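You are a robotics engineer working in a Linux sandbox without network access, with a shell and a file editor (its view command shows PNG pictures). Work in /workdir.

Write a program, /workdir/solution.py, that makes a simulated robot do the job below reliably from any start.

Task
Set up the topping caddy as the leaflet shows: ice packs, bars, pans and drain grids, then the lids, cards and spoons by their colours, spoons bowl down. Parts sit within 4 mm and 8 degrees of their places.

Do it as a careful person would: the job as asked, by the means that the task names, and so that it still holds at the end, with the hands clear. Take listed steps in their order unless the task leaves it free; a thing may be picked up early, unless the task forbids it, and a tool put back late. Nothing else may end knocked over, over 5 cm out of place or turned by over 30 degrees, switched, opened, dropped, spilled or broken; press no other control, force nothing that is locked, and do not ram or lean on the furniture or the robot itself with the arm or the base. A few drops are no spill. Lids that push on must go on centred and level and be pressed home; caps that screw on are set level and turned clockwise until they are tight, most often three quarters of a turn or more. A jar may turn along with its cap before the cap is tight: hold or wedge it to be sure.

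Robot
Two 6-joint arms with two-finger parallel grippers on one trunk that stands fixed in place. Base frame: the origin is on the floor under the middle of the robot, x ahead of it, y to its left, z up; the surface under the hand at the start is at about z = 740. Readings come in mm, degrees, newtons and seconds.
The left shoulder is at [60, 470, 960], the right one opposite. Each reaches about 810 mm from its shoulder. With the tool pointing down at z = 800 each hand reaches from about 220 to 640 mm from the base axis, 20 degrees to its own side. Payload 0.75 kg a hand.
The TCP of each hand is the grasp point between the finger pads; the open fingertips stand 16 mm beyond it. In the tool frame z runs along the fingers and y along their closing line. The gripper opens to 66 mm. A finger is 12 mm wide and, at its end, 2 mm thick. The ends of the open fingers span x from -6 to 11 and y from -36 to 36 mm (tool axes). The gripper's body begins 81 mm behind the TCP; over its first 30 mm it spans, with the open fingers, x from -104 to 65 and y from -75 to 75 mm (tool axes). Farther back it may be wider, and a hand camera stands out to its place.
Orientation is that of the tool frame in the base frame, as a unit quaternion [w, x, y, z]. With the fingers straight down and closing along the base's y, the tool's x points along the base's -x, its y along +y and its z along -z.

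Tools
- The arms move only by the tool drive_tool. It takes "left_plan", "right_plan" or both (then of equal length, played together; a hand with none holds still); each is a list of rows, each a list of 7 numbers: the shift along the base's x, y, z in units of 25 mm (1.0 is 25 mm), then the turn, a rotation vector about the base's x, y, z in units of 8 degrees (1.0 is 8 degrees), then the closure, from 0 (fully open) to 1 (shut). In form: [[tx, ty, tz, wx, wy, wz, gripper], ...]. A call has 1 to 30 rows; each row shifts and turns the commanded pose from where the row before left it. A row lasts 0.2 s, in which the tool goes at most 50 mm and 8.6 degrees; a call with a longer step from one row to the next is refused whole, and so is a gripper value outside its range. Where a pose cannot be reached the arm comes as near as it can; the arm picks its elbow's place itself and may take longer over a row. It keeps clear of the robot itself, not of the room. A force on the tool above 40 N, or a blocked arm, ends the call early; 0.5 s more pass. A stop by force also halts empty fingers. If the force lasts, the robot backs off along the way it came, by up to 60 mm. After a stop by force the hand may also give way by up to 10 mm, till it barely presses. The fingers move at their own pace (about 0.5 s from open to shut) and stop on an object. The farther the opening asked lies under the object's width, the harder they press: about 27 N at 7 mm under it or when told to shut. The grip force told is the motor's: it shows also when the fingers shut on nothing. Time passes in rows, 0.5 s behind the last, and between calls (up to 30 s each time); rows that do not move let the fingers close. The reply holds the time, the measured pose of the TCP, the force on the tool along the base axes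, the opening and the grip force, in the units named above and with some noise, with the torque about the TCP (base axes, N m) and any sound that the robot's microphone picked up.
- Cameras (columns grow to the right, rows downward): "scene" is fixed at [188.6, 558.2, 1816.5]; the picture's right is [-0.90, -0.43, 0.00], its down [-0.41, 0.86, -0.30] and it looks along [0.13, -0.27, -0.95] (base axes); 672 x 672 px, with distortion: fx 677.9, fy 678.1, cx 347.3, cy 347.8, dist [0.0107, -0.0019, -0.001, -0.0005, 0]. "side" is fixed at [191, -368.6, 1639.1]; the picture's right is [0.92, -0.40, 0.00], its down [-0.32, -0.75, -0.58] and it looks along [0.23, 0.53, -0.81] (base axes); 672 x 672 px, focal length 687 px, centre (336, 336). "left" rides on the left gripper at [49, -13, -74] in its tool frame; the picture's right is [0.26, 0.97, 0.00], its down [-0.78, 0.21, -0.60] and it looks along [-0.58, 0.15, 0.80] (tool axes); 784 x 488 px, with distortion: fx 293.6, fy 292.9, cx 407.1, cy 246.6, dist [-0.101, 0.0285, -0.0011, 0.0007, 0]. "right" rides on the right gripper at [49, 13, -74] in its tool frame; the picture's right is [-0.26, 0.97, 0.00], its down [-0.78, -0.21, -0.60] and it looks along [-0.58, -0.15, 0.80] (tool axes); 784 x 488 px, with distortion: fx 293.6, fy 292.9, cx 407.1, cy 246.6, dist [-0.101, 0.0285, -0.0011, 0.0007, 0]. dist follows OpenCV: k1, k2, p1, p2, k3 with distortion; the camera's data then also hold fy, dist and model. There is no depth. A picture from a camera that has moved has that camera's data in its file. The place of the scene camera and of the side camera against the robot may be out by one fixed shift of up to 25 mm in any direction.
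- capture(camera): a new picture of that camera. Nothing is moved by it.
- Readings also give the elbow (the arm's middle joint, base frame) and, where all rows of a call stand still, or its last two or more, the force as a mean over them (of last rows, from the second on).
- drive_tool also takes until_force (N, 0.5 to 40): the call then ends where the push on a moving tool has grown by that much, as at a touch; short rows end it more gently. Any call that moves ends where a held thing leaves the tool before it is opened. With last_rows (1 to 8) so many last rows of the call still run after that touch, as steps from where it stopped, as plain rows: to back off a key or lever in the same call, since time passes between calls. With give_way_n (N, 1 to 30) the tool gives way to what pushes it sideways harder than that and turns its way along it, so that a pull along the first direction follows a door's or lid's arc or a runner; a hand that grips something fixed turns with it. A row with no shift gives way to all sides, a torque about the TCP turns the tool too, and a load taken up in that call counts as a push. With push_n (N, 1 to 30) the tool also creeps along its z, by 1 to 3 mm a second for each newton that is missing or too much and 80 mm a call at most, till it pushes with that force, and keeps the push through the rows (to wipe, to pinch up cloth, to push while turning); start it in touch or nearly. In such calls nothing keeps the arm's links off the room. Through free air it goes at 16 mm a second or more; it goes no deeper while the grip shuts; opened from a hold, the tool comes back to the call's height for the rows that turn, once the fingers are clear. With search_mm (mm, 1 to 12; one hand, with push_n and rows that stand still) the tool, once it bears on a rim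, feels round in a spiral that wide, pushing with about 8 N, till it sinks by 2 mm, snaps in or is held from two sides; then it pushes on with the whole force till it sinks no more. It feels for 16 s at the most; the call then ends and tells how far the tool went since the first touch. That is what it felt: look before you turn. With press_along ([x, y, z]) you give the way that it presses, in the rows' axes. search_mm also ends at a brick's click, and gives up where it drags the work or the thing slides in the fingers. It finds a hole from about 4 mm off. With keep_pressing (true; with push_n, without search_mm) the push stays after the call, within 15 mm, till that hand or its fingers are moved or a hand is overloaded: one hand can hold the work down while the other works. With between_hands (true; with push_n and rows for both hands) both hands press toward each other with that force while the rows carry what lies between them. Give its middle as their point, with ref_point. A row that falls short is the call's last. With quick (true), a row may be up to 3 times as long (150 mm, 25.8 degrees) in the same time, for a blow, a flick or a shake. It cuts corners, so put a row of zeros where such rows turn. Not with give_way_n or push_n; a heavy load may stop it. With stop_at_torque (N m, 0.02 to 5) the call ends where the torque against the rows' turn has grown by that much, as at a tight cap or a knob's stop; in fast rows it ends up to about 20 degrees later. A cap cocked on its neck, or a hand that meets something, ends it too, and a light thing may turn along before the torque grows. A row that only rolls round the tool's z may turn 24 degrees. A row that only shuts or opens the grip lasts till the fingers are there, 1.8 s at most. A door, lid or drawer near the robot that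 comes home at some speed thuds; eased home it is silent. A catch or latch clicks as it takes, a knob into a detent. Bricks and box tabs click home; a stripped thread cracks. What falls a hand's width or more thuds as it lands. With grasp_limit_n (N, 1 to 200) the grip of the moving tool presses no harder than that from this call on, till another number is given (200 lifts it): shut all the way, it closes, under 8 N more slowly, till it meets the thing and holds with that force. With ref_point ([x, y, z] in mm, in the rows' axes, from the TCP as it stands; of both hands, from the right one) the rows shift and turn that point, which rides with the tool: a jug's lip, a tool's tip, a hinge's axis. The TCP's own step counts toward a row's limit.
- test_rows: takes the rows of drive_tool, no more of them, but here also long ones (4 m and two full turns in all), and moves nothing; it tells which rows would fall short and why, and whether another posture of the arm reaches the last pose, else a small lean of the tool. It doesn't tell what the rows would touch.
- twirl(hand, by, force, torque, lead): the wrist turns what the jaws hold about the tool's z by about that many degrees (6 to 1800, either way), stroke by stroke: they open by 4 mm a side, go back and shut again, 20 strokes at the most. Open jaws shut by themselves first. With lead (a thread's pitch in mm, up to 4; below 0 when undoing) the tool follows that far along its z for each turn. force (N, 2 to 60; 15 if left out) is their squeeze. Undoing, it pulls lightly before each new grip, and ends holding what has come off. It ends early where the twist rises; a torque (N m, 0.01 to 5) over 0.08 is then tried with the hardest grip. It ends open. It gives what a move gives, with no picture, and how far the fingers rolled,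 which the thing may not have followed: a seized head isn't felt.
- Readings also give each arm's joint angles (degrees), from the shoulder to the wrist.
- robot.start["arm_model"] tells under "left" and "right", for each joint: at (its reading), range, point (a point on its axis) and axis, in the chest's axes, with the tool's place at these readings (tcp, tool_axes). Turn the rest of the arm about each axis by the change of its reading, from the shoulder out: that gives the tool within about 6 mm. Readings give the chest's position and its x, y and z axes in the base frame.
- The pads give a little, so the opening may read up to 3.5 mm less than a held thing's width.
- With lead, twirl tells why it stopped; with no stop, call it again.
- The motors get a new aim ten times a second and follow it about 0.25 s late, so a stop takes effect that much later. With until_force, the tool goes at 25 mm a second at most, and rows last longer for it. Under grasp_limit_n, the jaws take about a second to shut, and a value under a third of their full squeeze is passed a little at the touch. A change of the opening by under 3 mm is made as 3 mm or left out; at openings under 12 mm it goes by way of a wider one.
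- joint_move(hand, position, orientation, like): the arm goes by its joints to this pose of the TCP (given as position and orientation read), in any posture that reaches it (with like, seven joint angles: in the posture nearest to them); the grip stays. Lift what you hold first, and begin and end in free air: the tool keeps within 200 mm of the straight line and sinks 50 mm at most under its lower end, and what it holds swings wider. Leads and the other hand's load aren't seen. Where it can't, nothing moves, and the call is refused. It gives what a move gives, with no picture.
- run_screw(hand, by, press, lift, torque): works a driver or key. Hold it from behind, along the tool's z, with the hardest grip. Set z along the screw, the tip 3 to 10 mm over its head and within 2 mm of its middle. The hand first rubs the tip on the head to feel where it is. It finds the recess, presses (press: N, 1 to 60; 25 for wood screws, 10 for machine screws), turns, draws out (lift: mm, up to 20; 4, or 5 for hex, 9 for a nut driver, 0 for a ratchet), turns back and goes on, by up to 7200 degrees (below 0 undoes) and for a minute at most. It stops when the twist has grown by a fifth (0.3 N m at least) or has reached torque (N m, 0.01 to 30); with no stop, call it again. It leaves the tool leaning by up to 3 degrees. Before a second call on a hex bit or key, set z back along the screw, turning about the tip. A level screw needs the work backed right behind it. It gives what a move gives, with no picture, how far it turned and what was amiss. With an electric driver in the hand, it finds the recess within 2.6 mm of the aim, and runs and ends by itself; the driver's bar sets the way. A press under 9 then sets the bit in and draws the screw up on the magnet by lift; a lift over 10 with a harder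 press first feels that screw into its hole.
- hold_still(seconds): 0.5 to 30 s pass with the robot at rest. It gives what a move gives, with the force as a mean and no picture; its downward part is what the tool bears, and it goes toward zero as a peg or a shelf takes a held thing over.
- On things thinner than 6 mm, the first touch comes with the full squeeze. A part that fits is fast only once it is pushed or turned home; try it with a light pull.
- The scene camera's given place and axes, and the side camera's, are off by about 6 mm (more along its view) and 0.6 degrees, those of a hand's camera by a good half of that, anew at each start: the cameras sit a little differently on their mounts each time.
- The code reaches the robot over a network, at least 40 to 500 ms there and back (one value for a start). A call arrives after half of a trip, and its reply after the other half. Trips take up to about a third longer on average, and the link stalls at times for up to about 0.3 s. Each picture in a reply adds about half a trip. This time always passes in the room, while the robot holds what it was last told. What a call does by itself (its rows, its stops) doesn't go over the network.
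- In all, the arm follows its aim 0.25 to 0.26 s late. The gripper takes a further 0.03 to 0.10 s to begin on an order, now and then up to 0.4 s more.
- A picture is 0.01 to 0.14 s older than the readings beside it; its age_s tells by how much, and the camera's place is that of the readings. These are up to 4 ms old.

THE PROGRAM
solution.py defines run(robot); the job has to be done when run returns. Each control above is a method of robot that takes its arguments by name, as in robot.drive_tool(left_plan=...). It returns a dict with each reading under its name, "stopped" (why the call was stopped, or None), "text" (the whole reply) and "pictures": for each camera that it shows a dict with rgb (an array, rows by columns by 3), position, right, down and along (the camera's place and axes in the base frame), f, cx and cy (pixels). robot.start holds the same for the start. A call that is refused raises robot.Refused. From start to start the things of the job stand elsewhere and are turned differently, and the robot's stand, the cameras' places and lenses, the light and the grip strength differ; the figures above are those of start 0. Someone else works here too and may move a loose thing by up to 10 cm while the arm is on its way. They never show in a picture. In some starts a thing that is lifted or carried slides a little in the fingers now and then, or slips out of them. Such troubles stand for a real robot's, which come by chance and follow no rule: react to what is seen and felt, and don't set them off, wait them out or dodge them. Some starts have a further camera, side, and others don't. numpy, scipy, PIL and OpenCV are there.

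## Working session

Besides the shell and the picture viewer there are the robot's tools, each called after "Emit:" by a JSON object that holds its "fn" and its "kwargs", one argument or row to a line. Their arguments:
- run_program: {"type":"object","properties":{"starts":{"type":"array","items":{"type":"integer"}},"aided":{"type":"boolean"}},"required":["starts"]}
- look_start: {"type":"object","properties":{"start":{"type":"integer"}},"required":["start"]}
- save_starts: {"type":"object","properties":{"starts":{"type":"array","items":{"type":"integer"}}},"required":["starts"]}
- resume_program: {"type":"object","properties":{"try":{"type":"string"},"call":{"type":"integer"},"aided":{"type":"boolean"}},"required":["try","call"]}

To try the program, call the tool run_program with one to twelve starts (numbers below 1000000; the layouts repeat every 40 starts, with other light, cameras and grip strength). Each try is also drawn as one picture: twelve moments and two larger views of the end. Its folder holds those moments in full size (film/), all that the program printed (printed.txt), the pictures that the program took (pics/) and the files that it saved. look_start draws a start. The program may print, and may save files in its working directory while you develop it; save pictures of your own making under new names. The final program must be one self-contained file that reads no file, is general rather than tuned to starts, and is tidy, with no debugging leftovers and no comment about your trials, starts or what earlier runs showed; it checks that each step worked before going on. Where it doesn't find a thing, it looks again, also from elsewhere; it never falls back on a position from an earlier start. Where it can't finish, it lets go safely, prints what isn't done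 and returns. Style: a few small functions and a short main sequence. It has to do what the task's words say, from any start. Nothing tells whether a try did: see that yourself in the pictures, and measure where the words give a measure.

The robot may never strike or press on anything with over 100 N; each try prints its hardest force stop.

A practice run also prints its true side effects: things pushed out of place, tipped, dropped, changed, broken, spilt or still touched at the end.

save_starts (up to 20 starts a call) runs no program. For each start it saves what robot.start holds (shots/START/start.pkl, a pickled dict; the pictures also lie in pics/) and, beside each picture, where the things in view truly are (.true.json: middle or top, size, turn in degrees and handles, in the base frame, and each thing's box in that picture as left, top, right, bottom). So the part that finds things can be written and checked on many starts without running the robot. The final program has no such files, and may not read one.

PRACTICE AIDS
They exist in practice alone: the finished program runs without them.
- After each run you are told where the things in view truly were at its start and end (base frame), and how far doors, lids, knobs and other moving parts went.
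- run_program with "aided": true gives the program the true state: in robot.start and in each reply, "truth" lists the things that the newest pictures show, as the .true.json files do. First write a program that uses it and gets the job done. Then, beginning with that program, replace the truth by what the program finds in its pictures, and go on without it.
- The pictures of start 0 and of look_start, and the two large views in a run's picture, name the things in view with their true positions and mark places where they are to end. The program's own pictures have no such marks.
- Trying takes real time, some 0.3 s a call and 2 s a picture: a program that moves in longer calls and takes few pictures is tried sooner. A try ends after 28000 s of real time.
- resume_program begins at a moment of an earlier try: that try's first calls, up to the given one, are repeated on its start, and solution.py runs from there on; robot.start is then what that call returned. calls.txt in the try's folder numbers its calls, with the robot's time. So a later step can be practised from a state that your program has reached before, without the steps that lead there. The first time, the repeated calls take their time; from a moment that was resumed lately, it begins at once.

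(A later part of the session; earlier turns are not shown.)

```bash
cd /workdir; cat src/h_hands.py src/i_job.py
```

```text
# ---------------------------------------------------------------- handling things

ASIDE = np.array([(0, 0), (0, 0), (0, 1.8), (0, -1.8), (1.3, 0), (-1.3, 0), (0, 3.2), (0, -3.2)])


def fit_load(arm, views, others):
    """How the load sits in the fingers: about as before, unless the views clearly say otherwise."""
    def fit_about(guess, spread):
        return fit(load, [view.seen_from(arm.mount) for view in views], guess, spread, others, PAD)

    load, others = arm.load, [replace(other, place=invert(arm.tool()) @ other.place) for other in others]
    near = fit_about(load.taken, (1.2, 0.4, 0.7, 0.8, 2.5, 0.8))
    fits = [fit_about(load.place, (4, 0.6, 4, 1.5, 12, 1.5))]
    if max(near.support, fits[0].support) < (0.8 if load.colour else SEEN):
        fits += [fit_about(PAD @ turned(y=turn) @ invert(PAD) @ load.place, (8, 1.5, 6, 3, 8, 3)) for turn in range(-60, 61, 15)]
    far = max(fits, key=lambda found: found.evidence)
    has_slid = far.support > SEEN and far.evidence > near.evidence + (0.04 if load.colour else 0.08) * near.count
    return far if has_slid else near, has_slid


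def sight_load(table, arm, view, step=None, others=()):
    """Corrects how the load sits in the fingers; tells whether it is seen there.

    In doubt the hand takes a step, if it may, and so sees the load against another background.
    """
    found, has_slid = fit_load(arm, [view], others)
    if step is not None and (found.support < SURE or has_slid and not arm.load.colour):
        other = look_from(table, arm, arm.nearest_joints(pose(step) @ arm.tool()))
        found, has_slid = fit_load(arm, [other] if arm.load.colour else [view, other], others)
    is_seen = found.support > (0.6 if arm.load.colour else 0.5)
    if is_seen:
        arm.load.place, arm.load.taken = found.place, found.place if has_slid else arm.load.taken
    return is_seen


def stand_off(table, tool):
    """A pose behind a grasp where the open hand is clear and can look."""
    relief, points = table.relief(), hand_points(FULL_GAP)
    for distance in (55, 75, 95, 120):
        if clearance(relief, backed(tool, distance), points) > 10:
            break
    return backed(tool, distance)


def close_on(table, thing, place, offer):
    """Brings the fingers round a thing, and shuts them."""
    arm, tool, pads = offer.arm, place @ offer.tool, PAD[:3, 3]
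    arm.settle(backed(tool, 12), pads, tool[:3, 2], first=offer.grasp.opening)
    short = arm.push_on(backed(tool, 12), 12 * tool[:3, 2], pads, 1.2)
    if short > 3.5 or np.linalg.norm(arm.miss(tool, pads)) > 6:
        arm.slide(backed(tool, 40))
        raise Trouble(f"the fingers met something at the {thing}")
    taken = invert(offer.grasp.held @ from_twist(offset(tool, arm.tool()) * (1, 0, 1, 0, 1, 0)))
    arm.grip(0)
    if arm.gap < SHUT or abs(arm.gap + 0.7 - offer.grasp.width) > 2.5:
        release(table, arm, offer.grasp.width)
        raise Trouble(f"the fingers did not get a good hold of the {thing}")
    arm.load = Load(thing.shape, thing.colour, taken, thing=thing, taken=taken, width=offer.grasp.width)


def release(table, arm, width):
    """Opens the fingers and backs away."""
    tool = arm.tool()
    arm.grip(min(width + 11, FULL_GAP))
    arm.creep(backed(tool, 20), 8)
    arm.slide(stand_off(table, tool), then=FULL_GAP)


def let_go(table, arm):
    load, arm.load = arm.load, None
    load.thing.place = arm.tool() @ load.place
    release(table, arm, 30 if load.shape is SPOON else load.width)    # a spoon would follow a finger


def pick(table, thing, offer):
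    """Looks at a thing from two sides and lifts it, unless it lies otherwise than was planned for."""
    arm, before = offer.arm, thing.place
    behind = arm.nearest_joints(stand_off(table, thing.place @ offer.tool))
    aside = best_viewpoint(table, arm, thing, [arm.tool(behind) @ arm.mount])
    views = [look_from(table, arm, joints) for joints in (aside, behind)]
    measure(table, arm, thing, views)
    found = fit(thing, views[1:], thing.place, (0.6, 0.6, 0.3, 0.3, 0.3, 0.5), table.placed(thing), middle_of(thing))
    if found.support < 0.4:
        raise Trouble(f"the {thing} is not seen from close by")
    if abs(offset(before, found.place)).max() > 5:
        return
    if np.linalg.norm(offset(arm.tool(behind), arm.tool())) > 12:
        travel(table, arm, behind)
    close_on(table, thing, found.place, offer)
    thing.place, tool = None, arm.tool()
    arm.creep(raised(tool, 30), 12)
    if not sight_load(table, arm, arm.look(), 30 * UP):
        arm.creep(tool)
        let_go(table, arm)
        raise Trouble(f"the {thing} did not come along")


def tool_over(arm, goal, height):
    """The tool's pose with its load some way up from a goal."""
    return pose(goal.way * height) @ goal.place @ invert(arm.load.place)


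def height_over(arm, goal):
    """By how much the load's highest corner is still short of a goal."""
    points = corners(arm.load.shape.bounds)
    return ((carry(arm.tool() @ arm.load.place, points) - carry(goal.place, points)) @ goal.way).max()


def hover(table, arm, goal):
    """Carries the load to above its goal and looks at it."""
    before, above = arm.load.place, arm.nearest_joints(tool_over(arm, goal, goal.depth + HOVER))
    view, along = look_from(table, arm, above), table.caddy.place[:3, 0]
    aside = 75 * along * np.sign(along @ (arm.shoulder - arm.tool()[:3, 3]))    # off the lid of its own colour
    sight_load(table, arm, view, 30 * UP + aside * bool(arm.load.colour))
    if abs(offset(before, arm.load.place)).max() > 8:
        raise Trouble(f"the {arm.load} has slid in the fingers")
    if np.linalg.norm(offset(arm.tool(), arm.tool(above))[:3]) > 45:
        travel(table, arm, above)
    return view


def lower(table, arm, goal, wiggle=0.0):
    """Lowers the load to its goal, wiggling it past the rim; tells whether it got there."""
    foot, home = carry(arm.load.place, arm.load.shape.bounds.mean(0)), tool_over(arm, goal, 0)
    heights = [goal.depth + 2, goal.depth - 3.5, *np.arange(goal.depth - 9, 4, -12), -1.5]
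    arm.settle(pose(goal.way * heights[0]) @ home, foot, -goal.way)
    for before, height in itertools.pairwise(heights):
        slack = 4.5 - min(height, 0)
        if arm.push_on(pose(goal.way * before) @ home, goal.way * (height - before), foot, slack, wiggle * (before > goal.depth)) > slack:
            return False
    if arm.load.colour:    # a grey load does not stand out enough in there
        sight_load(table, arm, arm.look(), others=table.placed())
    return height_over(arm, goal) < max(goal.depth / 3, 3.5)


def put_down(table, offer):
    hover(table, offer.arm, offer.goal)
    lower(table, offer.arm, offer.goal)
    let_go(table, offer.arm)


def seat(table, slot, offer):
    """Puts the load into its slot; where it has caught before, a little to one side."""
    arm, before = offer.arm, table.caddy.place
    if not sight_caddy(table, arm, hover(table, arm, offer.goal)):
        seek_caddy(table, arm)
        if abs(offset(before, table.caddy.place)).max() > 5:
            raise Trouble("the caddy has been moved")
        table.move_caddy(before)
        hover(table, arm, offer.goal)
    goal = min(slot.goals(table), key=lambda goal: np.linalg.norm(offset(goal.place, offer.goal.place)))
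    aside = table.caddy.place[:3, :2] @ ASIDE[arm.load.catches % len(ASIDE)]
    wiggle = 2.5 if slot.shape in (BAR, LID, CARD) or slot.thing.setbacks else 0
    if not lower(table, arm, replace(goal, place=pose(aside) @ goal.place), wiggle):
        arm.load.catches += 1
        arm.creep(raised(arm.tool(), goal.depth + 20), 10)
        raise Trouble(f"the {slot.thing} did not go in")
    let_go(table, arm)
    slot.thing.place, slot.checked = slot.place(table) if slot.shape is SPOON else goal.place, False


def hand_over(table, offer):
    """Passes the load to the other hand in the air."""
    giver, taking, load = offer.arm, offer.taker, offer.arm.load
    taker, tool = taking.arm, offer.goal.place @ invert(load.place)
    apart = 70 * unit(giver.shoulder - taker.shoulder)
    waiting = pose(-apart) @ backed(offer.goal.place @ taking.tool, 70)
    travel(table, taker, taker.nearest_joints(waiting), first=FULL_GAP)
    travel(table, giver, giver.nearest_joints(pose(apart) @ tool))
    giver.slide(tool)
    sight_load(table, giver, giver.look())
    place = giver.tool() @ load.place
    taker.slide(backed(place @ taking.tool, 45))
    found = fit(load, [taker.look()], place, (2, 2, 2, 1.5, 1.5, 1.5), frame=place @ taking.tool @ PAD)
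    close_on(table, load.thing, found.place if found.support > 0.4 else place, taking)
    giver.load = None
    giver.grip(min(load.width + 18, FULL_GAP))
    giver.slide(backed(tool, 70))
    if not sight_load(table, taker, taker.look(), apart / -3):
        raise Trouble(f"the {taker.lose()} was lost between the hands")


def set_down(table, arm):
    """Leaves the load on a free spot, however it is turned."""
    places, tool = resting_places(table, arm.load.thing), arm.tool()
    points = carry(tool @ arm.load.place, corners(arm.load.shape.bounds))
    tools = np.array([pose(place[:3, 3] - (*points.mean(0)[:2], points[:, 2].min())) @ tool for place in places])
    costs = tool_costs(table.relief(), arm, tools, FULL_GAP, 20) + np.linalg.norm((tools - tool)[:, :3, 3], axis=1) / 100
    if np.isinf(costs.min()):
        raise Trouble(f"there is nowhere to leave the {arm.load}")
    put_down(table, Offer(0, arm, goal=Goal(tools[costs.argmin()] @ arm.load.place)))


def nudge(table, arms, thing):
    """Draws a thing that the fingers cannot get round into the open, with their tips on it."""
    relief, middle = table.relief(12, thing), middle_of(thing)[:3, 3]
    points, front = carry(thing.place, outline_points(corners(thing.shape.bounds), 10)), table.extent()[0, 0]
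    step = min((25 * rotation((0, 0, yaw))[0] for yaw in range(0, 360, 30)),
               key=lambda step: (heights_at(relief, points + step) + np.maximum(front - (points + step)[:, 0], 0)).mean())
    arm, above = nearest_arm(arms, middle), middle + np.arange(60, -30, -1)[:, None] * UP
    spot = above[np.argmax(hidden(carry(invert(thing.place), above), carry(invert(thing.place), above[0]), thing.shape.blocks, 0))]
    tools = pose(spot) @ turned(z=arm.bearing(spot)) @ ATTITUDES @ pose((-PAD[0, 3], 0, -TIP))
    costs = sum(tool_costs(table.relief(0, thing), arm, ends, 0, 20) for ends in (tools, pose(step) @ tools)) + 16 * (1 + tools[:, 2, 2])
    if np.isinf(costs.min()):
        raise Trouble(f"no hand gets at the {thing}")
    tool = tools[costs.argmin()]
    clear_way(table, arms, arm)
    travel(table, arm, arm.nearest_joints(raised(tool, 30)), then=1)
    arm.settle(raised(tool, 6), PAD[:3, 3], -UP)
    arm.go_on(raised(tool, 6), -9 * UP, PAD[:3, 3])
    arm.go_on(raised(tool, -3), step, PAD[:3, 3], 0)
    arm.slide(raised(arm.tool(), 50), then=FULL_GAP)
    thing.place = pose(step) @ thing.place
    measure(table, arm, thing, [arm.look()])


def draw_caddy_near(table, arms, slot):
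    """Slides the caddy a little way toward the arm that has to reach a slot on its far side."""
    caddy, far, table.drawn = table.caddy, slot.place(table)[:3, 3], True
    arm, relief = nearest_arm(arms, far), table.relief(4, caddy, *table.contents())
    rim = carry(caddy.place, ring(122, 101, 0)[:, :3] + CADDY.bounds.mean(0))
    steps = [length * rotation((0, 0, yaw))[0] for length in (0, 25, 42) for yaw in range(0, 360, 10)]
    step = min((step for step in steps if heights_at(relief, rim + step).max() < TABLE + 1 or not step.any()),
               key=lambda step: np.linalg.norm(far + step - arm.shoulder))
    offer = cheapest(ways_to_take(table, [arm], caddy))
    if np.isinf(offer.cost) or not step.any():
        raise Trouble("the caddy cannot be drawn nearer")
    clear_way(table, arms, arm)
    if not sight_caddy(table, arm, look_from(table, arm, arm.nearest_joints(stand_off(table, caddy.place @ offer.tool)))):
        return seek_caddy(table, arm)
    close_on(table, caddy, caddy.place, offer)
    arm.load = None
    arm.go_on(arm.tool(), step, PAD[:3, 3])
    table.move_caddy(pose(step) @ caddy.place)
    release(table, arm, offer.grasp.width)
    seek_caddy(table, arm)


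# ---------------------------------------------------------------- the job

def is_filled(table, slot, slack=0.0):
    """Whether a slot's thing sits in it. A pan must sit truer, as its lid will follow it."""
    if slot.thing is None or slot.thing.place is None:
        return False
    error, points = slot.error(table), corners(slot.shape.bounds)
    aside = np.linalg.norm((middle_of(slot.thing)[:3, 3] - carry(slot.place(table), points.mean(0)))[:2])
    high = carry(slot.thing.place, points)[:, 2].max() - carry(slot.place(table), points)[:, 2].max()
    if slot.shape is SPOON:    # it always rests on the rim, but it may also have sunk to one side
        return aside < 4 + slack and high < 5 and abs(error[5]) < 4.5 + slack and abs(error[4]) < 45
    return aside < min((1.9 if slot.shape is PAN else 3.1) + slack, 3.9) and abs(high) < 4 and np.linalg.norm(error[3:]) < 7.5


def choose_thing(table, slot, slots):
    """The like part, not yet used, that lies nearest to the caddy."""
    used = [other.thing for other in slots]
    spare = [thing for thing in table.of_kind(slot.shape, slot.colour) if thing not in used]
    return min(spare, key=lambda thing: np.inf if thing.place is None else
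               np.linalg.norm(thing.place[:3, 3] - table.caddy.place[:3, 3]))


def make_way(table, arms, slot, holder):
    """Does something about a thing that no plan brings to its slot."""
    if holder:
        set_down(table, holder)
    elif not table.drawn and ways_to_take(table, arms, slot.thing):
        draw_caddy_near(table, arms, slot)
    else:
        nudge(table, arms, slot.thing)


def advance(table, arms, slot):
    """Takes the next step toward filling a slot."""
    thing, holder = slot.thing, next((arm for arm in arms if arm.load), None)
    if holder:
        offer = plan(table, arms, slot, [Offer(0, holder, Grasp(invert(holder.load.place), holder.load.width))])
    elif thing.place is not None:
        offer = plan(table, arms, slot, ways_to_take(table, arms, thing))
    else:
        return seek(table, arms, thing)
    is_stretch = slot.shape is CARD and offer.step == "seat" and offer.cost > 6 and not holder and not table.drawn
    if np.isinf(offer.cost) or is_stretch:
        return make_way(table, arms, slot, holder)
    clear_way(table, arms, offer.arm)
    if not holder:
        pick(table, thing, offer)
    elif offer.step == "seat":
        seat(table, slot, offer)
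    elif offer.step == "hand over":
        hand_over(table, offer)
    else:
        put_down(table, offer)


def check(table, arms, slot):
    """Measures how a slot's thing sits, with the hand that is nearest to it."""
    arm = min(arms, key=lambda arm: np.linalg.norm((arm.tool() - slot.place(table))[:3, 3]))
    clear_way(table, arms, arm)
    views, slot.checked = inspect(table, arm, slot.thing), True
    if slot.shape is GRID:    # it may have shifted its pan
        found = refit(table, slot.pan.thing, views)
        slot.pan.thing.place = found.place if found.support > SEEN else slot.pan.thing.place


def fill(table, arms, slot):
    """Works at a slot until its thing has been seen to sit in it."""
    for _ in range(30):
        is_in = is_filled(table, slot, 0.3 * slot.thing.setbacks)
        if is_in and slot.checked:
            return
        try:
            (check if is_in else advance)(table, arms, slot)
        except Trouble as trouble:
            print(trouble)
            slot.thing.setbacks += 1
    raise DeadEnd(f"the {slot.thing} does not get into its place")


def set_up(table, arms, slots):
    for arm in arms:
        park(table, arm)
        find_mount(arm)
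    survey(table, arms)
    for slot in slots:
        slot.thing = choose_thing(table, slot, slots)
        fill(table, arms, slot)
    for slot in slots:
        if slot.shape in (LID, CARD, SPOON):    # these are in the open, and may have been knocked since
            slot.checked = False
            fill(table, arms, slot)


def finish(table, arms, slots):
    """Leaves the hands empty and clear, and says what is not done."""
    for arm, step in itertools.product(arms, (set_down, park)):
        try:
            if arm.load or step is park:
                step(table, arm)
        except Trouble as trouble:
            print(trouble)
    undone = [Thing(slot.shape, slot.colour) for slot in slots if not (slot.checked and is_filled(table, slot, 2))]
    print("not in place: " + ", ".join(map(str, undone)) if undone else "the caddy is set up")


def run(robot):
    table, arms, slots = Table(), [Arm(robot, "left"), Arm(robot, "right")], all_slots()
    try:
        set_up(table, arms, slots)
    except (Trouble, DeadEnd) as trouble:
        print(trouble)
    finish(table, arms, slots)
```

```bash
cd /workdir/dev; for f in build.py ed.py x_log.py x_strict.py x_guard.py x_lim.py x_drop.py sim.py st.py sm.sh lg.sh q9.py; do echo "=== $f"; cat $f; done | cut -c1-220
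```

```text
=== build.py
import glob,sys
s=''.join(open(f).read() for f in sorted(glob.glob('/workdir/src/[a-y]_*.py')))
for f in sys.argv[1:]: s+='\n\n'+open('/workdir/dev/'+f).read()
open('/workdir/solution.py','w').write(s); print(len(s.splitlines()),'lines')
=== ed.py
def sub(f,a,b):
    f='/workdir/src/'+f.replace('.py','')+'.py' if '/' not in f else f
    s=open(f).read(); assert s.count(a)==1,(f,a,s.count(a)); open(f,'w').write(s.replace(a,b))
def between(f,a,b,new):
    f='/workdir/src/'+f.replace('.py','')+'.py' if '/' not in f else f
    s=open(f).read(); i=s.index(a); j=s.index(b,i+1) if b else len(s); open(f,'w').write(s[:i]+new+s[j:])
=== x_log.py
import pickle as _pk, time as _t, builtins as _b
np.set_printoptions(suppress=True,linewidth=200,precision=1)
_LOG=open('log.txt','w',buffering=1); _FITS=[]; _TRUTH={}; _S=dict(pic=0,t0=_t.time(),depth=0,time=0,table=None,arms=None,calls=0)
def _say(*a): _b.print('%4.0f %4.0f c%d'%(_t.time()-_S['t0'],_S['time'],_S['calls']),'  '*_S['depth'],*a,file=_LOG)
def print(*a,**k):
    if str(a[0])[:7] in('GIVE UP','CRASH','not in ','the cad') or k: _b.print(*a,**k)
    if not k: _say('PRINT',*a)
def _wrap(name,show=lambda *a,**k:'',after=None):
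    f=globals()[name]
    def g(*a,**k):
        _say(name,show(*a,**k)); _S['depth']+=1
        try: r=f(*a,**k)
        finally: _S['depth']-=1
        if after: _say(' ->',after(r,*a,**k))
        return r
    globals()[name]=g
_look=Arm.look
def _lk(s):
    class P:
        def capture(_,**k):
            r=robot.capture(**k); _S['truth']=r.get('truth'); return r
    robot=s.robot; s.robot=P()
    try: v=_look(s)
    finally: s.robot=robot
    _TRUTH[_S['calls']+1]=_S['truth']; v.data['call']=_S['calls']+1
    _S['pic']+=1; _S['calls']+=1; v.data['n']=_S['pic']; v.data['side']=s.side; v.data['gap']=s.gap; v.data['mount']=s.mount; v.data['joints']=s.joints; v.data['base']=v.place
    return v
Arm.look=_lk
_fit=fit
def fit(thing,views,guess,spread,others=(),frame=None):
    r=_fit(thing,views,guess,spread,others,frame); fr=guess if frame is None else frame
    _FITS.append(dict(shape=thing.shape.name,colour=thing.colour,views=[({k:x for k,x in v.data.items() if k!='rgb'},v.place) for v in views],guess=guess,spread=spread,frame=frame,
        others=[(o.shape.name,o.colour,o.place) for o in others],place=r.place,support=r.support,count=r.count,who=_sys._getframe(1).f_code.co_name))
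    if _FITS[-1]['who']=='<genexpr>': _FITS[-1]['who']=_sys._getframe(2).f_code.co_name
    if _FITS[-1]['who'] not in('find','best_fit','likeliest'): _say('fit#%d'%(len(_FITS)-1),thing,'pic',[v.data.get('call') for v in views],'sup %.2f n %d'%(r.support,r.count),to_twist(invert(fr)@r.place@invert(guess)@fr
    return r
_read=Arm.read
def _rd(s,reply):
    _read(s,reply); _S['time']=reply['time_s']; _S['reply']=reply; _S['calls']+='arm_model' not in reply
    t=reply.get('text','')
    if any(w in t for w in('sound','heard','short','reach','thud','click','left the')): _say('TEXT',' '.join(l for l in t.splitlines() if any(w in l for w in('sound','heard','short','reach','thud','click','left the')))[:
Arm.read=_rd
_drive=Arm.drive; _MOVES=[]
def _dr(s,aims,openings,**k):
    q0=s.joints.copy()
    try: _drive(s,aims,openings,**k)
    finally: _MOVES.append(dict(side=s.side,q0=q0,c=s.inverse(np.array(aims[:len(openings)])),q=s.joints.copy(),call=_S['calls'],held=s.load and s.load.shape.name,raw=_S['reply'][s.side+'_joint angles']))
Arm.drive=_dr
_play=Arm.play
def _fo(s,rows,**k):
    a=s.tool(); goal=s.tool(rows[-1]); who=_sys._getframe(1).f_code.co_name
    try: _play(s,rows,**k)
    finally:
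        b=s.tool(); _say(s.side[0].upper(),who,goal[:3,3],'d %.0f'%np.linalg.norm(goal[:3,3]-a[:3,3]),'miss',b[:3,3]-goal[:3,3],to_twist(b@invert(goal))[3:],'q',s.joints.round().astype(int),'gap %.1f'%s.gap,'F',np.round(
Arm.play=_fo
_go=Arm.go_on
def _g2(s,tool,step,point,*a,**k):
    try: _go(s,tool,step,point,*a,**k)
    finally: _say(s.side[0].upper(),'go_on %.0f'%np.linalg.norm(step),'miss',-s.miss(pose(step*np.ones(3))@tool,point),step_between(tool,s.tool())[3:],'q',s.joints.round(1),'F',np.round(_S['reply'][s.side+'_contact_force
Arm.go_on=_g2
_KEY={'ice pack':'ice','bar':'pan bar','pan':'topping pan','drain grid':'grid','lid':'lid','card':'card','spoon':'spoon','caddy':'caddy'}
def _true(slot,table):
    """true offset of the nearest like thing from the slot, in the caddy's axes"""
    tr=_S.get('truth') or []; c=[t for t in tr if 'caddy' in t['name']]
    if c: _S['cad']=c[0]
    c=_S.get('cad'); ts=[t for t in tr if _KEY[slot.shape.name] in t['name']]
    if not c or not ts: return None
    yaw=min((c['yaw']+k for k in(0,180,-180,360,-360)),key=lambda y:abs(y-yaw_of(table.caddy.place)))
    C=pose((*c['centre'][:2],740),(0,0,yaw))@pose((0,7,0)); want=carry(pose((slot.lane,0,0))@slot.seat,slot.shape.bounds.mean(0))
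    t=min(ts,key=lambda t:np.linalg.norm(carry(invert(C),t['centre'])-want)); e=carry(invert(C),t['centre'])-want
    return (e,'yaw',(t['yaw']-yaw+90)%180-90,'tilt',t['tilt']) if np.linalg.norm(e)<90 else None
_grip=Arm.grip
def _gr(s,o):
    a=s.tool(); _grip(s,o); _say(s.side[0].upper(),'grip',o,'gap',s.gap,'force',_S['reply'][s.side+'_finger_force'],'moved',offset(a,s.tool()))
Arm.grip=_gr
def _keep(table,arms,*a): _S['table'],_S['arms']=table,arms; return ''
_wrap('spot_caddy',after=lambda r,*a,**k:'%.2f'%r.support)
_wrap('survey',_keep,after=lambda r,t,a:str([(x.error,to_twist(x.flange)) for x in a])+'\n'+'\n'.join('      %s %s'%(x,None if x.place is None else to_twist(x.place)) for x in t.things))
_wrap('plan',after=lambda r,*a:('PLAN',r.step,r.arm and r.arm.side,round(r.cost,1),r.goal and to_twist(r.goal.place),'hold',r.grasp and to_twist(r.grasp.held)))
for _n in('pick','seat','put_down','hand_over','seek','let_go','close_on','inspect','seek_caddy','nudge','draw_caddy_near','set_down'): _wrap(_n)
_wrap('likeliest',after=lambda r,t,th,*a:('LIKELY',str(th),[('%.2f/%d gap %.0f'%(f.support,f.count,gap_below(t,th,f.place)),carry(f.place,th.shape.bounds.mean(0)).round(),f.place[2,:3].round(1)) for f in r[:2]]))
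_wrap('seek_about',after=lambda r,t,a,th,*x:('SOUGHT',str(th),None if r is None else (carry(r,th.shape.bounds.mean(0)).round(),r[2,:3].round(2)),'true',sorted([(t['centre'],t['yaw'],t['tilt']) for t in _S.get('truth') or
_wrap('lower',after=lambda r,table,arm,goal,*a:('LOWER',str(arm.load),r,round(height_over(arm,goal),1),'true',_true(_S['slot'],_S['table'])))
_fill=fill
def fill(table,arms,slot):
    _S['slot']=slot; _say('FILL',str(slot.thing),slot.lane)
    try: _fill(table,arms,slot); _say('DONE',str(slot.thing),slot.error(table),'true',_true(slot,table))
    except DeadEnd as t:
        if not globals().get('LOOSE',1): raise
        print('GIVE UP',t)
        for a in arms:
            if a.load: a.grip(FULL_GAP); a.lose()
_inspect=inspect
def inspect(table,*a):
    r=_inspect(table,*a); _say('SEEN',str(_S['slot'].thing),_S['slot'].error(table),'true',_true(_S['slot'],table)); return r
import sys as _sys
_run=run
def run(robot):
    try: _run(robot)
    except Exception:
        import traceback; _say(traceback.format_exc()); print('CRASH',traceback.format_exc().splitlines()[-1])
    finally:
        _pk.dump((_FITS,_TRUTH),open('fits.pkl','wb')); _pk.dump(_MOVES,open('moves.pkl','wb'))

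=== x_strict.py
LOOSE=0
=== x_guard.py
import signal as _signal, faulthandler as _fh, time as _time, sys as _sys
cv2.setNumThreads(1)
class _Guard:
    """watchdog: ends the try if it computes too long between calls or runs too long"""
    def __init__(s,robot,total):
        s._r=robot; s._end=_time.time()+total; s.Refused=robot.Refused; s.start=robot.start; s.n=0; s.busy=0.0
        def boom(*a): raise KeyboardInterrupt('watchdog')
        try: _signal.signal(_signal.SIGALRM,boom); s._sig=True
        except ValueError: s._sig=False
        s._arm()
    def _arm(s):
        if s._sig: _signal.alarm(240)
        _fh.dump_traceback_later(300,exit=True,file=_sys.__stderr__)
    def off(s):
        if s._sig: _signal.alarm(0)
        _fh.cancel_dump_traceback_later()
    def __getattr__(s,name):
        f=getattr(s._r,name)
        def call(**k):
            if _time.time()>s._end: raise KeyboardInterrupt('total time')
            s._arm(); s.n+=1; t=_time.time(); r=f(**k); s.busy+=_time.time()-t; s._arm(); return r
        return call
_inner=run
def run(robot):
    g=_Guard(robot,globals().get('LIMIT',2400)); t=_time.time()
    try: _inner(g)
    except KeyboardInterrupt:
        import traceback; print('CRASH','watchdog',[f.name for f in traceback.extract_tb(_sys.exc_info()[2])][3:9])
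    finally:
        g.off(); print('calls',g.n,'real %.0f s, in robot %.0f s, cpu %.0f s'%(_time.time()-t,g.busy,_time.process_time()),'rss',__import__('resource').getrusage(0).ru_maxrss//1024,flush=True)
=== x_lim.py
LIMIT=2500; SPOONS=[(416,248),(507,225),(551,168)]
=== x_drop.py
import os as _os
_RNG=np.random.default_rng(_os.getpid()); _DROPPED=set(); _hover=hover
def hover(table,arm,goal):
    """experiment: lets some loads fall on the way"""
    th=arm.load.thing
    if th not in _DROPPED:
        _DROPPED.add(th)
        if _RNG.random()<globals().get('DROPS',{}).get(th.shape.name,0.4):
            rows=arm.paced(route(table,arm,arm.nearest_joints(tool_over(arm,goal,goal.depth+HOVER))),35); k=max(2,int(len(rows)*_RNG.uniform(.25,1)))
            load,arm.load=arm.load,None
            arm.drive([arm.command(q) for q in rows[:k]],[arm.opening]*(k-2)+[min(load.width+25,66)]*2); arm.load=load
            _say('DROP',str(th),carry(arm.tool()@load.place,th.shape.bounds.mean(0)))
            raise Trouble(f'the {arm.lose()} was let fall')
    return _hover(table,arm,goal)
=== sim.py
"""sim.py START... : dry run of the flow with a kinematic stand-in robot and an oracle for the fits"""
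import lib
from worlds import *
from scipy.spatial.transform import Rotation as Rot
import collections,traceback
cv2.setNumThreads(1)
V='-v' in sys.argv
class Fake:
    class Refused(Exception): pass
    def __init__(s,st): s.start=st; s.n=0; s.pics=0; s.rows=0; s.warn=collections.Counter()
    def bind(s,T,arms):
        s.T=T; s.arms={a.side:a for a in arms}; s.c={a.side:a.aim.copy() for a in arms}; s.q={a.side:a.joints.copy() for a in arms}; s.gap={a.side:66. for a in arms}
        for a in arms: a.robot=s
    def reply(s):
        r=dict(stopped=None,text='',time_s=s.n)
        for h,a in s.arms.items():
            p=a.forward(s.q[h]); x=Rot.from_matrix(p[:3,:3]).as_quat(); r[h+'_position']=p[:3,3]; r[h+'_orientation']=[x[3],*x[:3]]; r[h+'_finger_gap']=s.gap[h]; r[h+'_contact_force']=[0,0,0]; r[h+'_finger_force']=0; r[h
        return r
    def drive_tool(s,**k):
        s.n+=1
        for key,rows in k.items():
            if not key.endswith('_plan'): continue
            h=key[:-5]; a=s.arms[h]; assert 1<=len(rows)<=30; rel=s.T.relief(); worst=99; s.rows+=len(rows)
            for r in rows:
                st=np.array(r[:6])*(25,25,25,8,8,8); assert np.linalg.norm(st[:3])<50 and np.linalg.norm(st[3:])<8.6 and 0<=r[6]<=1
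                s.c[h]=stepped(s.c[h],st); c=a.inverse(s.c[h]); up,fo=np.sin(np.radians([c[1]+SHOULDER_BEND,c[1]+c[2]]))
                if np.linalg.norm(a.forward(c)[:3,3]-s.c[h][:3,3])>3 or (c<LOWEST-4).any() or (c>HIGHEST+4).any(): s.warn[f'limit {h} {s.slot} {np.flatnonzero((c<LOWEST-4)|(c>HIGHEST+4))}']+=1
                c-=np.array([0,-.85*up-.5*fo,-.6*fo,0,0,0]); f=np.array([.1,.45+.45*up,.35,.1,.1,.1]); s.q[h]=np.clip(s.q[h],c-f,c+f)
                s.gap[h]=max(66*(1-r[6]),a.load.width-2 if a.load else 0)
                worst=min(worst,clearance(rel,a.tool(s.q[h]),hand_points(s.gap[h])) if not(r[6]==1 and not a.load) else 99)
            who=[f.name for f in traceback.extract_stack() if f.name in('pick','seat','put_down','hand_over','let_go','close_on','inspect','lower','hover','park','nudge','draw_caddy_near','look_from')]
            if worst<-2: s.warn[f'touch {s.slot} {"/".join(who)} {round(worst/5)*5}']+=1
        return s.reply()
    def capture(s,camera):
        s.pics+=1; a=s.arms[camera]; p=a.forward(s.q[camera])@a.nominal_mount
        return dict(pictures={camera:dict(s.start['pictures'][camera],position=p[:3,3],right=p[:3,0],down=p[:3,1],along=p[:3,2])})
def oracle(thing,views,guess,spread,others=(),frame=None): return Fit(guess,.9,100,np.eye(6))
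lib.fit=oracle; SAID=collections.Counter(); lib.print=lambda *a:SAID.update([str(a[0])[:40]])
lib.spot_caddy=lambda T,v,r=0:Fit(T.caddy.place,.9,100)
for f in [a[2:] for a in sys.argv if a[:2]=='-x']: exec(compile(open(f).read(),f,'exec'),lib.__dict__)
fill,all_slots=lib.fill,lib.all_slots
for st in [int(a) for a in sys.argv[1:] if a[0]!='-']:
    T,arms=world(st,np.random.default_rng(st)); F=Fake(start(st)); F.bind(T,arms); getattr(lib,'_S',{}).update(table=T,arms=arms,cad=dict(centre=[0,0])); t0=time.time(); slots=all_slots(); out=[]; F.slot=''
    for a in arms: park(T,a)
    for sl in slots:
        sl.thing=choose_thing(T,sl,slots); F.slot=str(sl.thing); n=F.n
        try: fill(T,arms,sl); out.append(str(F.n-n))
        except (Trouble,DeadEnd) as e:
            out.append('XX'); sl.thing.place=sl.place(T)
            for a in arms: a.load=None
    print(st,' '.join(out),'calls',F.n,'%.0fs'%(time.time()-t0),str(dict(F.warn))[:330],str(dict(SAID))[:200],flush=True); SAID.clear()
=== st.py
"""state of a logged run at a fit number"""
from ov import *
import re
class FakeRobot:
    def __init__(s): s.start=start(0)
def state(run,n,mounts=True):
    d,F,TR=load_run(run); L=open(d+'/log.txt').read()
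    m=re.search(r'-> (\[\(array.*)',L)[1]; cal=eval(m.replace('array','np.array'))
    r=FakeRobot(); arms=[Arm(r,'left'),Arm(r,'right')]
    for a,(e,f) in zip(arms,cal):
        a.error,a.flange=e,from_twist(f)
        a.mount=[v[0]['mount'] for g in F[:n] for v in g['views'] if v[0]['side']==a.side][-1]
    t=Table(); t.things=[Thing(SH[a],b,c) for a,b,c in F[n]['others']]
    t.caddy=([x for x in t.things if x.shape is CADDY]+[None])[0]
    return t,arms,F
=== sm.sh
#!/bin/bash
# sm.sh RUN_startS [n] : compact story of a try
grep -E "FILL|DONE|PRINT|TEXT|LOWER|SEEN|SOUGHT|DROP" /workdir/runs/$1/log.txt | sed -E 's/^ *[0-9]+ +[0-9]+ //; s/ +/ /g; s/array//g; s/np.float64//g; s/\(the readings.*//; s/approached as far as the arm can//' | awk '{
=== lg.sh
#!/bin/bash
# lg.sh RUN_startS from to : the log between two calls
awk -v a=$2 -v b=$3 '{c=substr($3,2)+0} $3 ~ /^c[0-9]+$/ && c>=a && c<=b' /workdir/runs/$1/log.txt | sed -E 's/^ *[0-9]+ +[0-9]+ //; s/ +/ /g; s/array//g; s/np.float64//g; s/\[ /[/g; s/ \]/]/g' | cut -c1-${4:-175}
=== q9.py
"""q9.py : collect the logged searches (first look_over of each seek) as cases"""
from ov import *
import re
KEY={'ice pack':'ice','bar':'pan bar','pan':'topping pan','drain grid':'grid','lid':'lid','card':'card','spoon':'spoon'}
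def cases(run):
    d,F,TR=load_run(run); out=[]; L=open(d+'/log.txt').read().splitlines()
    seeks=[int(re.search(r' c(\d+) ',l)[1]) for l in L if re.search(r' c\d+ +seek $',l)]
    fresh=[int(re.search(r' c(\d+) ',l)[1]) for l in L if 'let fall' in l or 'slipped out' in l or 'lost between' in l]
    for c in seeks:
        if not any(0<=c-k<3 for k in fresh): continue
        fs=[f for f in F if f['who']=='likeliest' and f['views'][0][0]['call']>c]
        if not fs: continue
        f=fs[0]; nxt=[g for g in fs if len(g['views'])==2][:1]
        out.append(dict(run=run,d=d,call=c,f=f,close=nxt[0] if nxt and nxt[0]['views'][0][0]['call']<c+20 else None,truth=[t for t in TR[f['views'][-1][0]['call']] or [] if KEY[f['shape']] in t['name']]))
    return out
if __name__=='__main__':
    import os
    C=[]
    for r in sys.argv[1:]:
        C+=cases(r)
    old=pickle.load(open('cases.pkl','rb')) if os.path.exists('cases.pkl') else []
    C=[c for c in old if c['run'] not in sys.argv[1:]]+C
    pickle.dump(C,open('cases.pkl','wb'))
    for i,c in enumerate(C):
        o=np.array([p[:3,3] for n,_,p in c['f']['others'] if n==c['f']['shape']]).reshape(-1,3)
        free=[t for t in c['truth'] if not len(o) or np.linalg.norm(o[:,:2]-t['centre'][:2],axis=1).min()>15]
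        print(i,c['run'],c['call'],c['f']['colour'],c['f']['shape'],[(t['centre'],t['yaw'],t['tilt']) for t in free])
```

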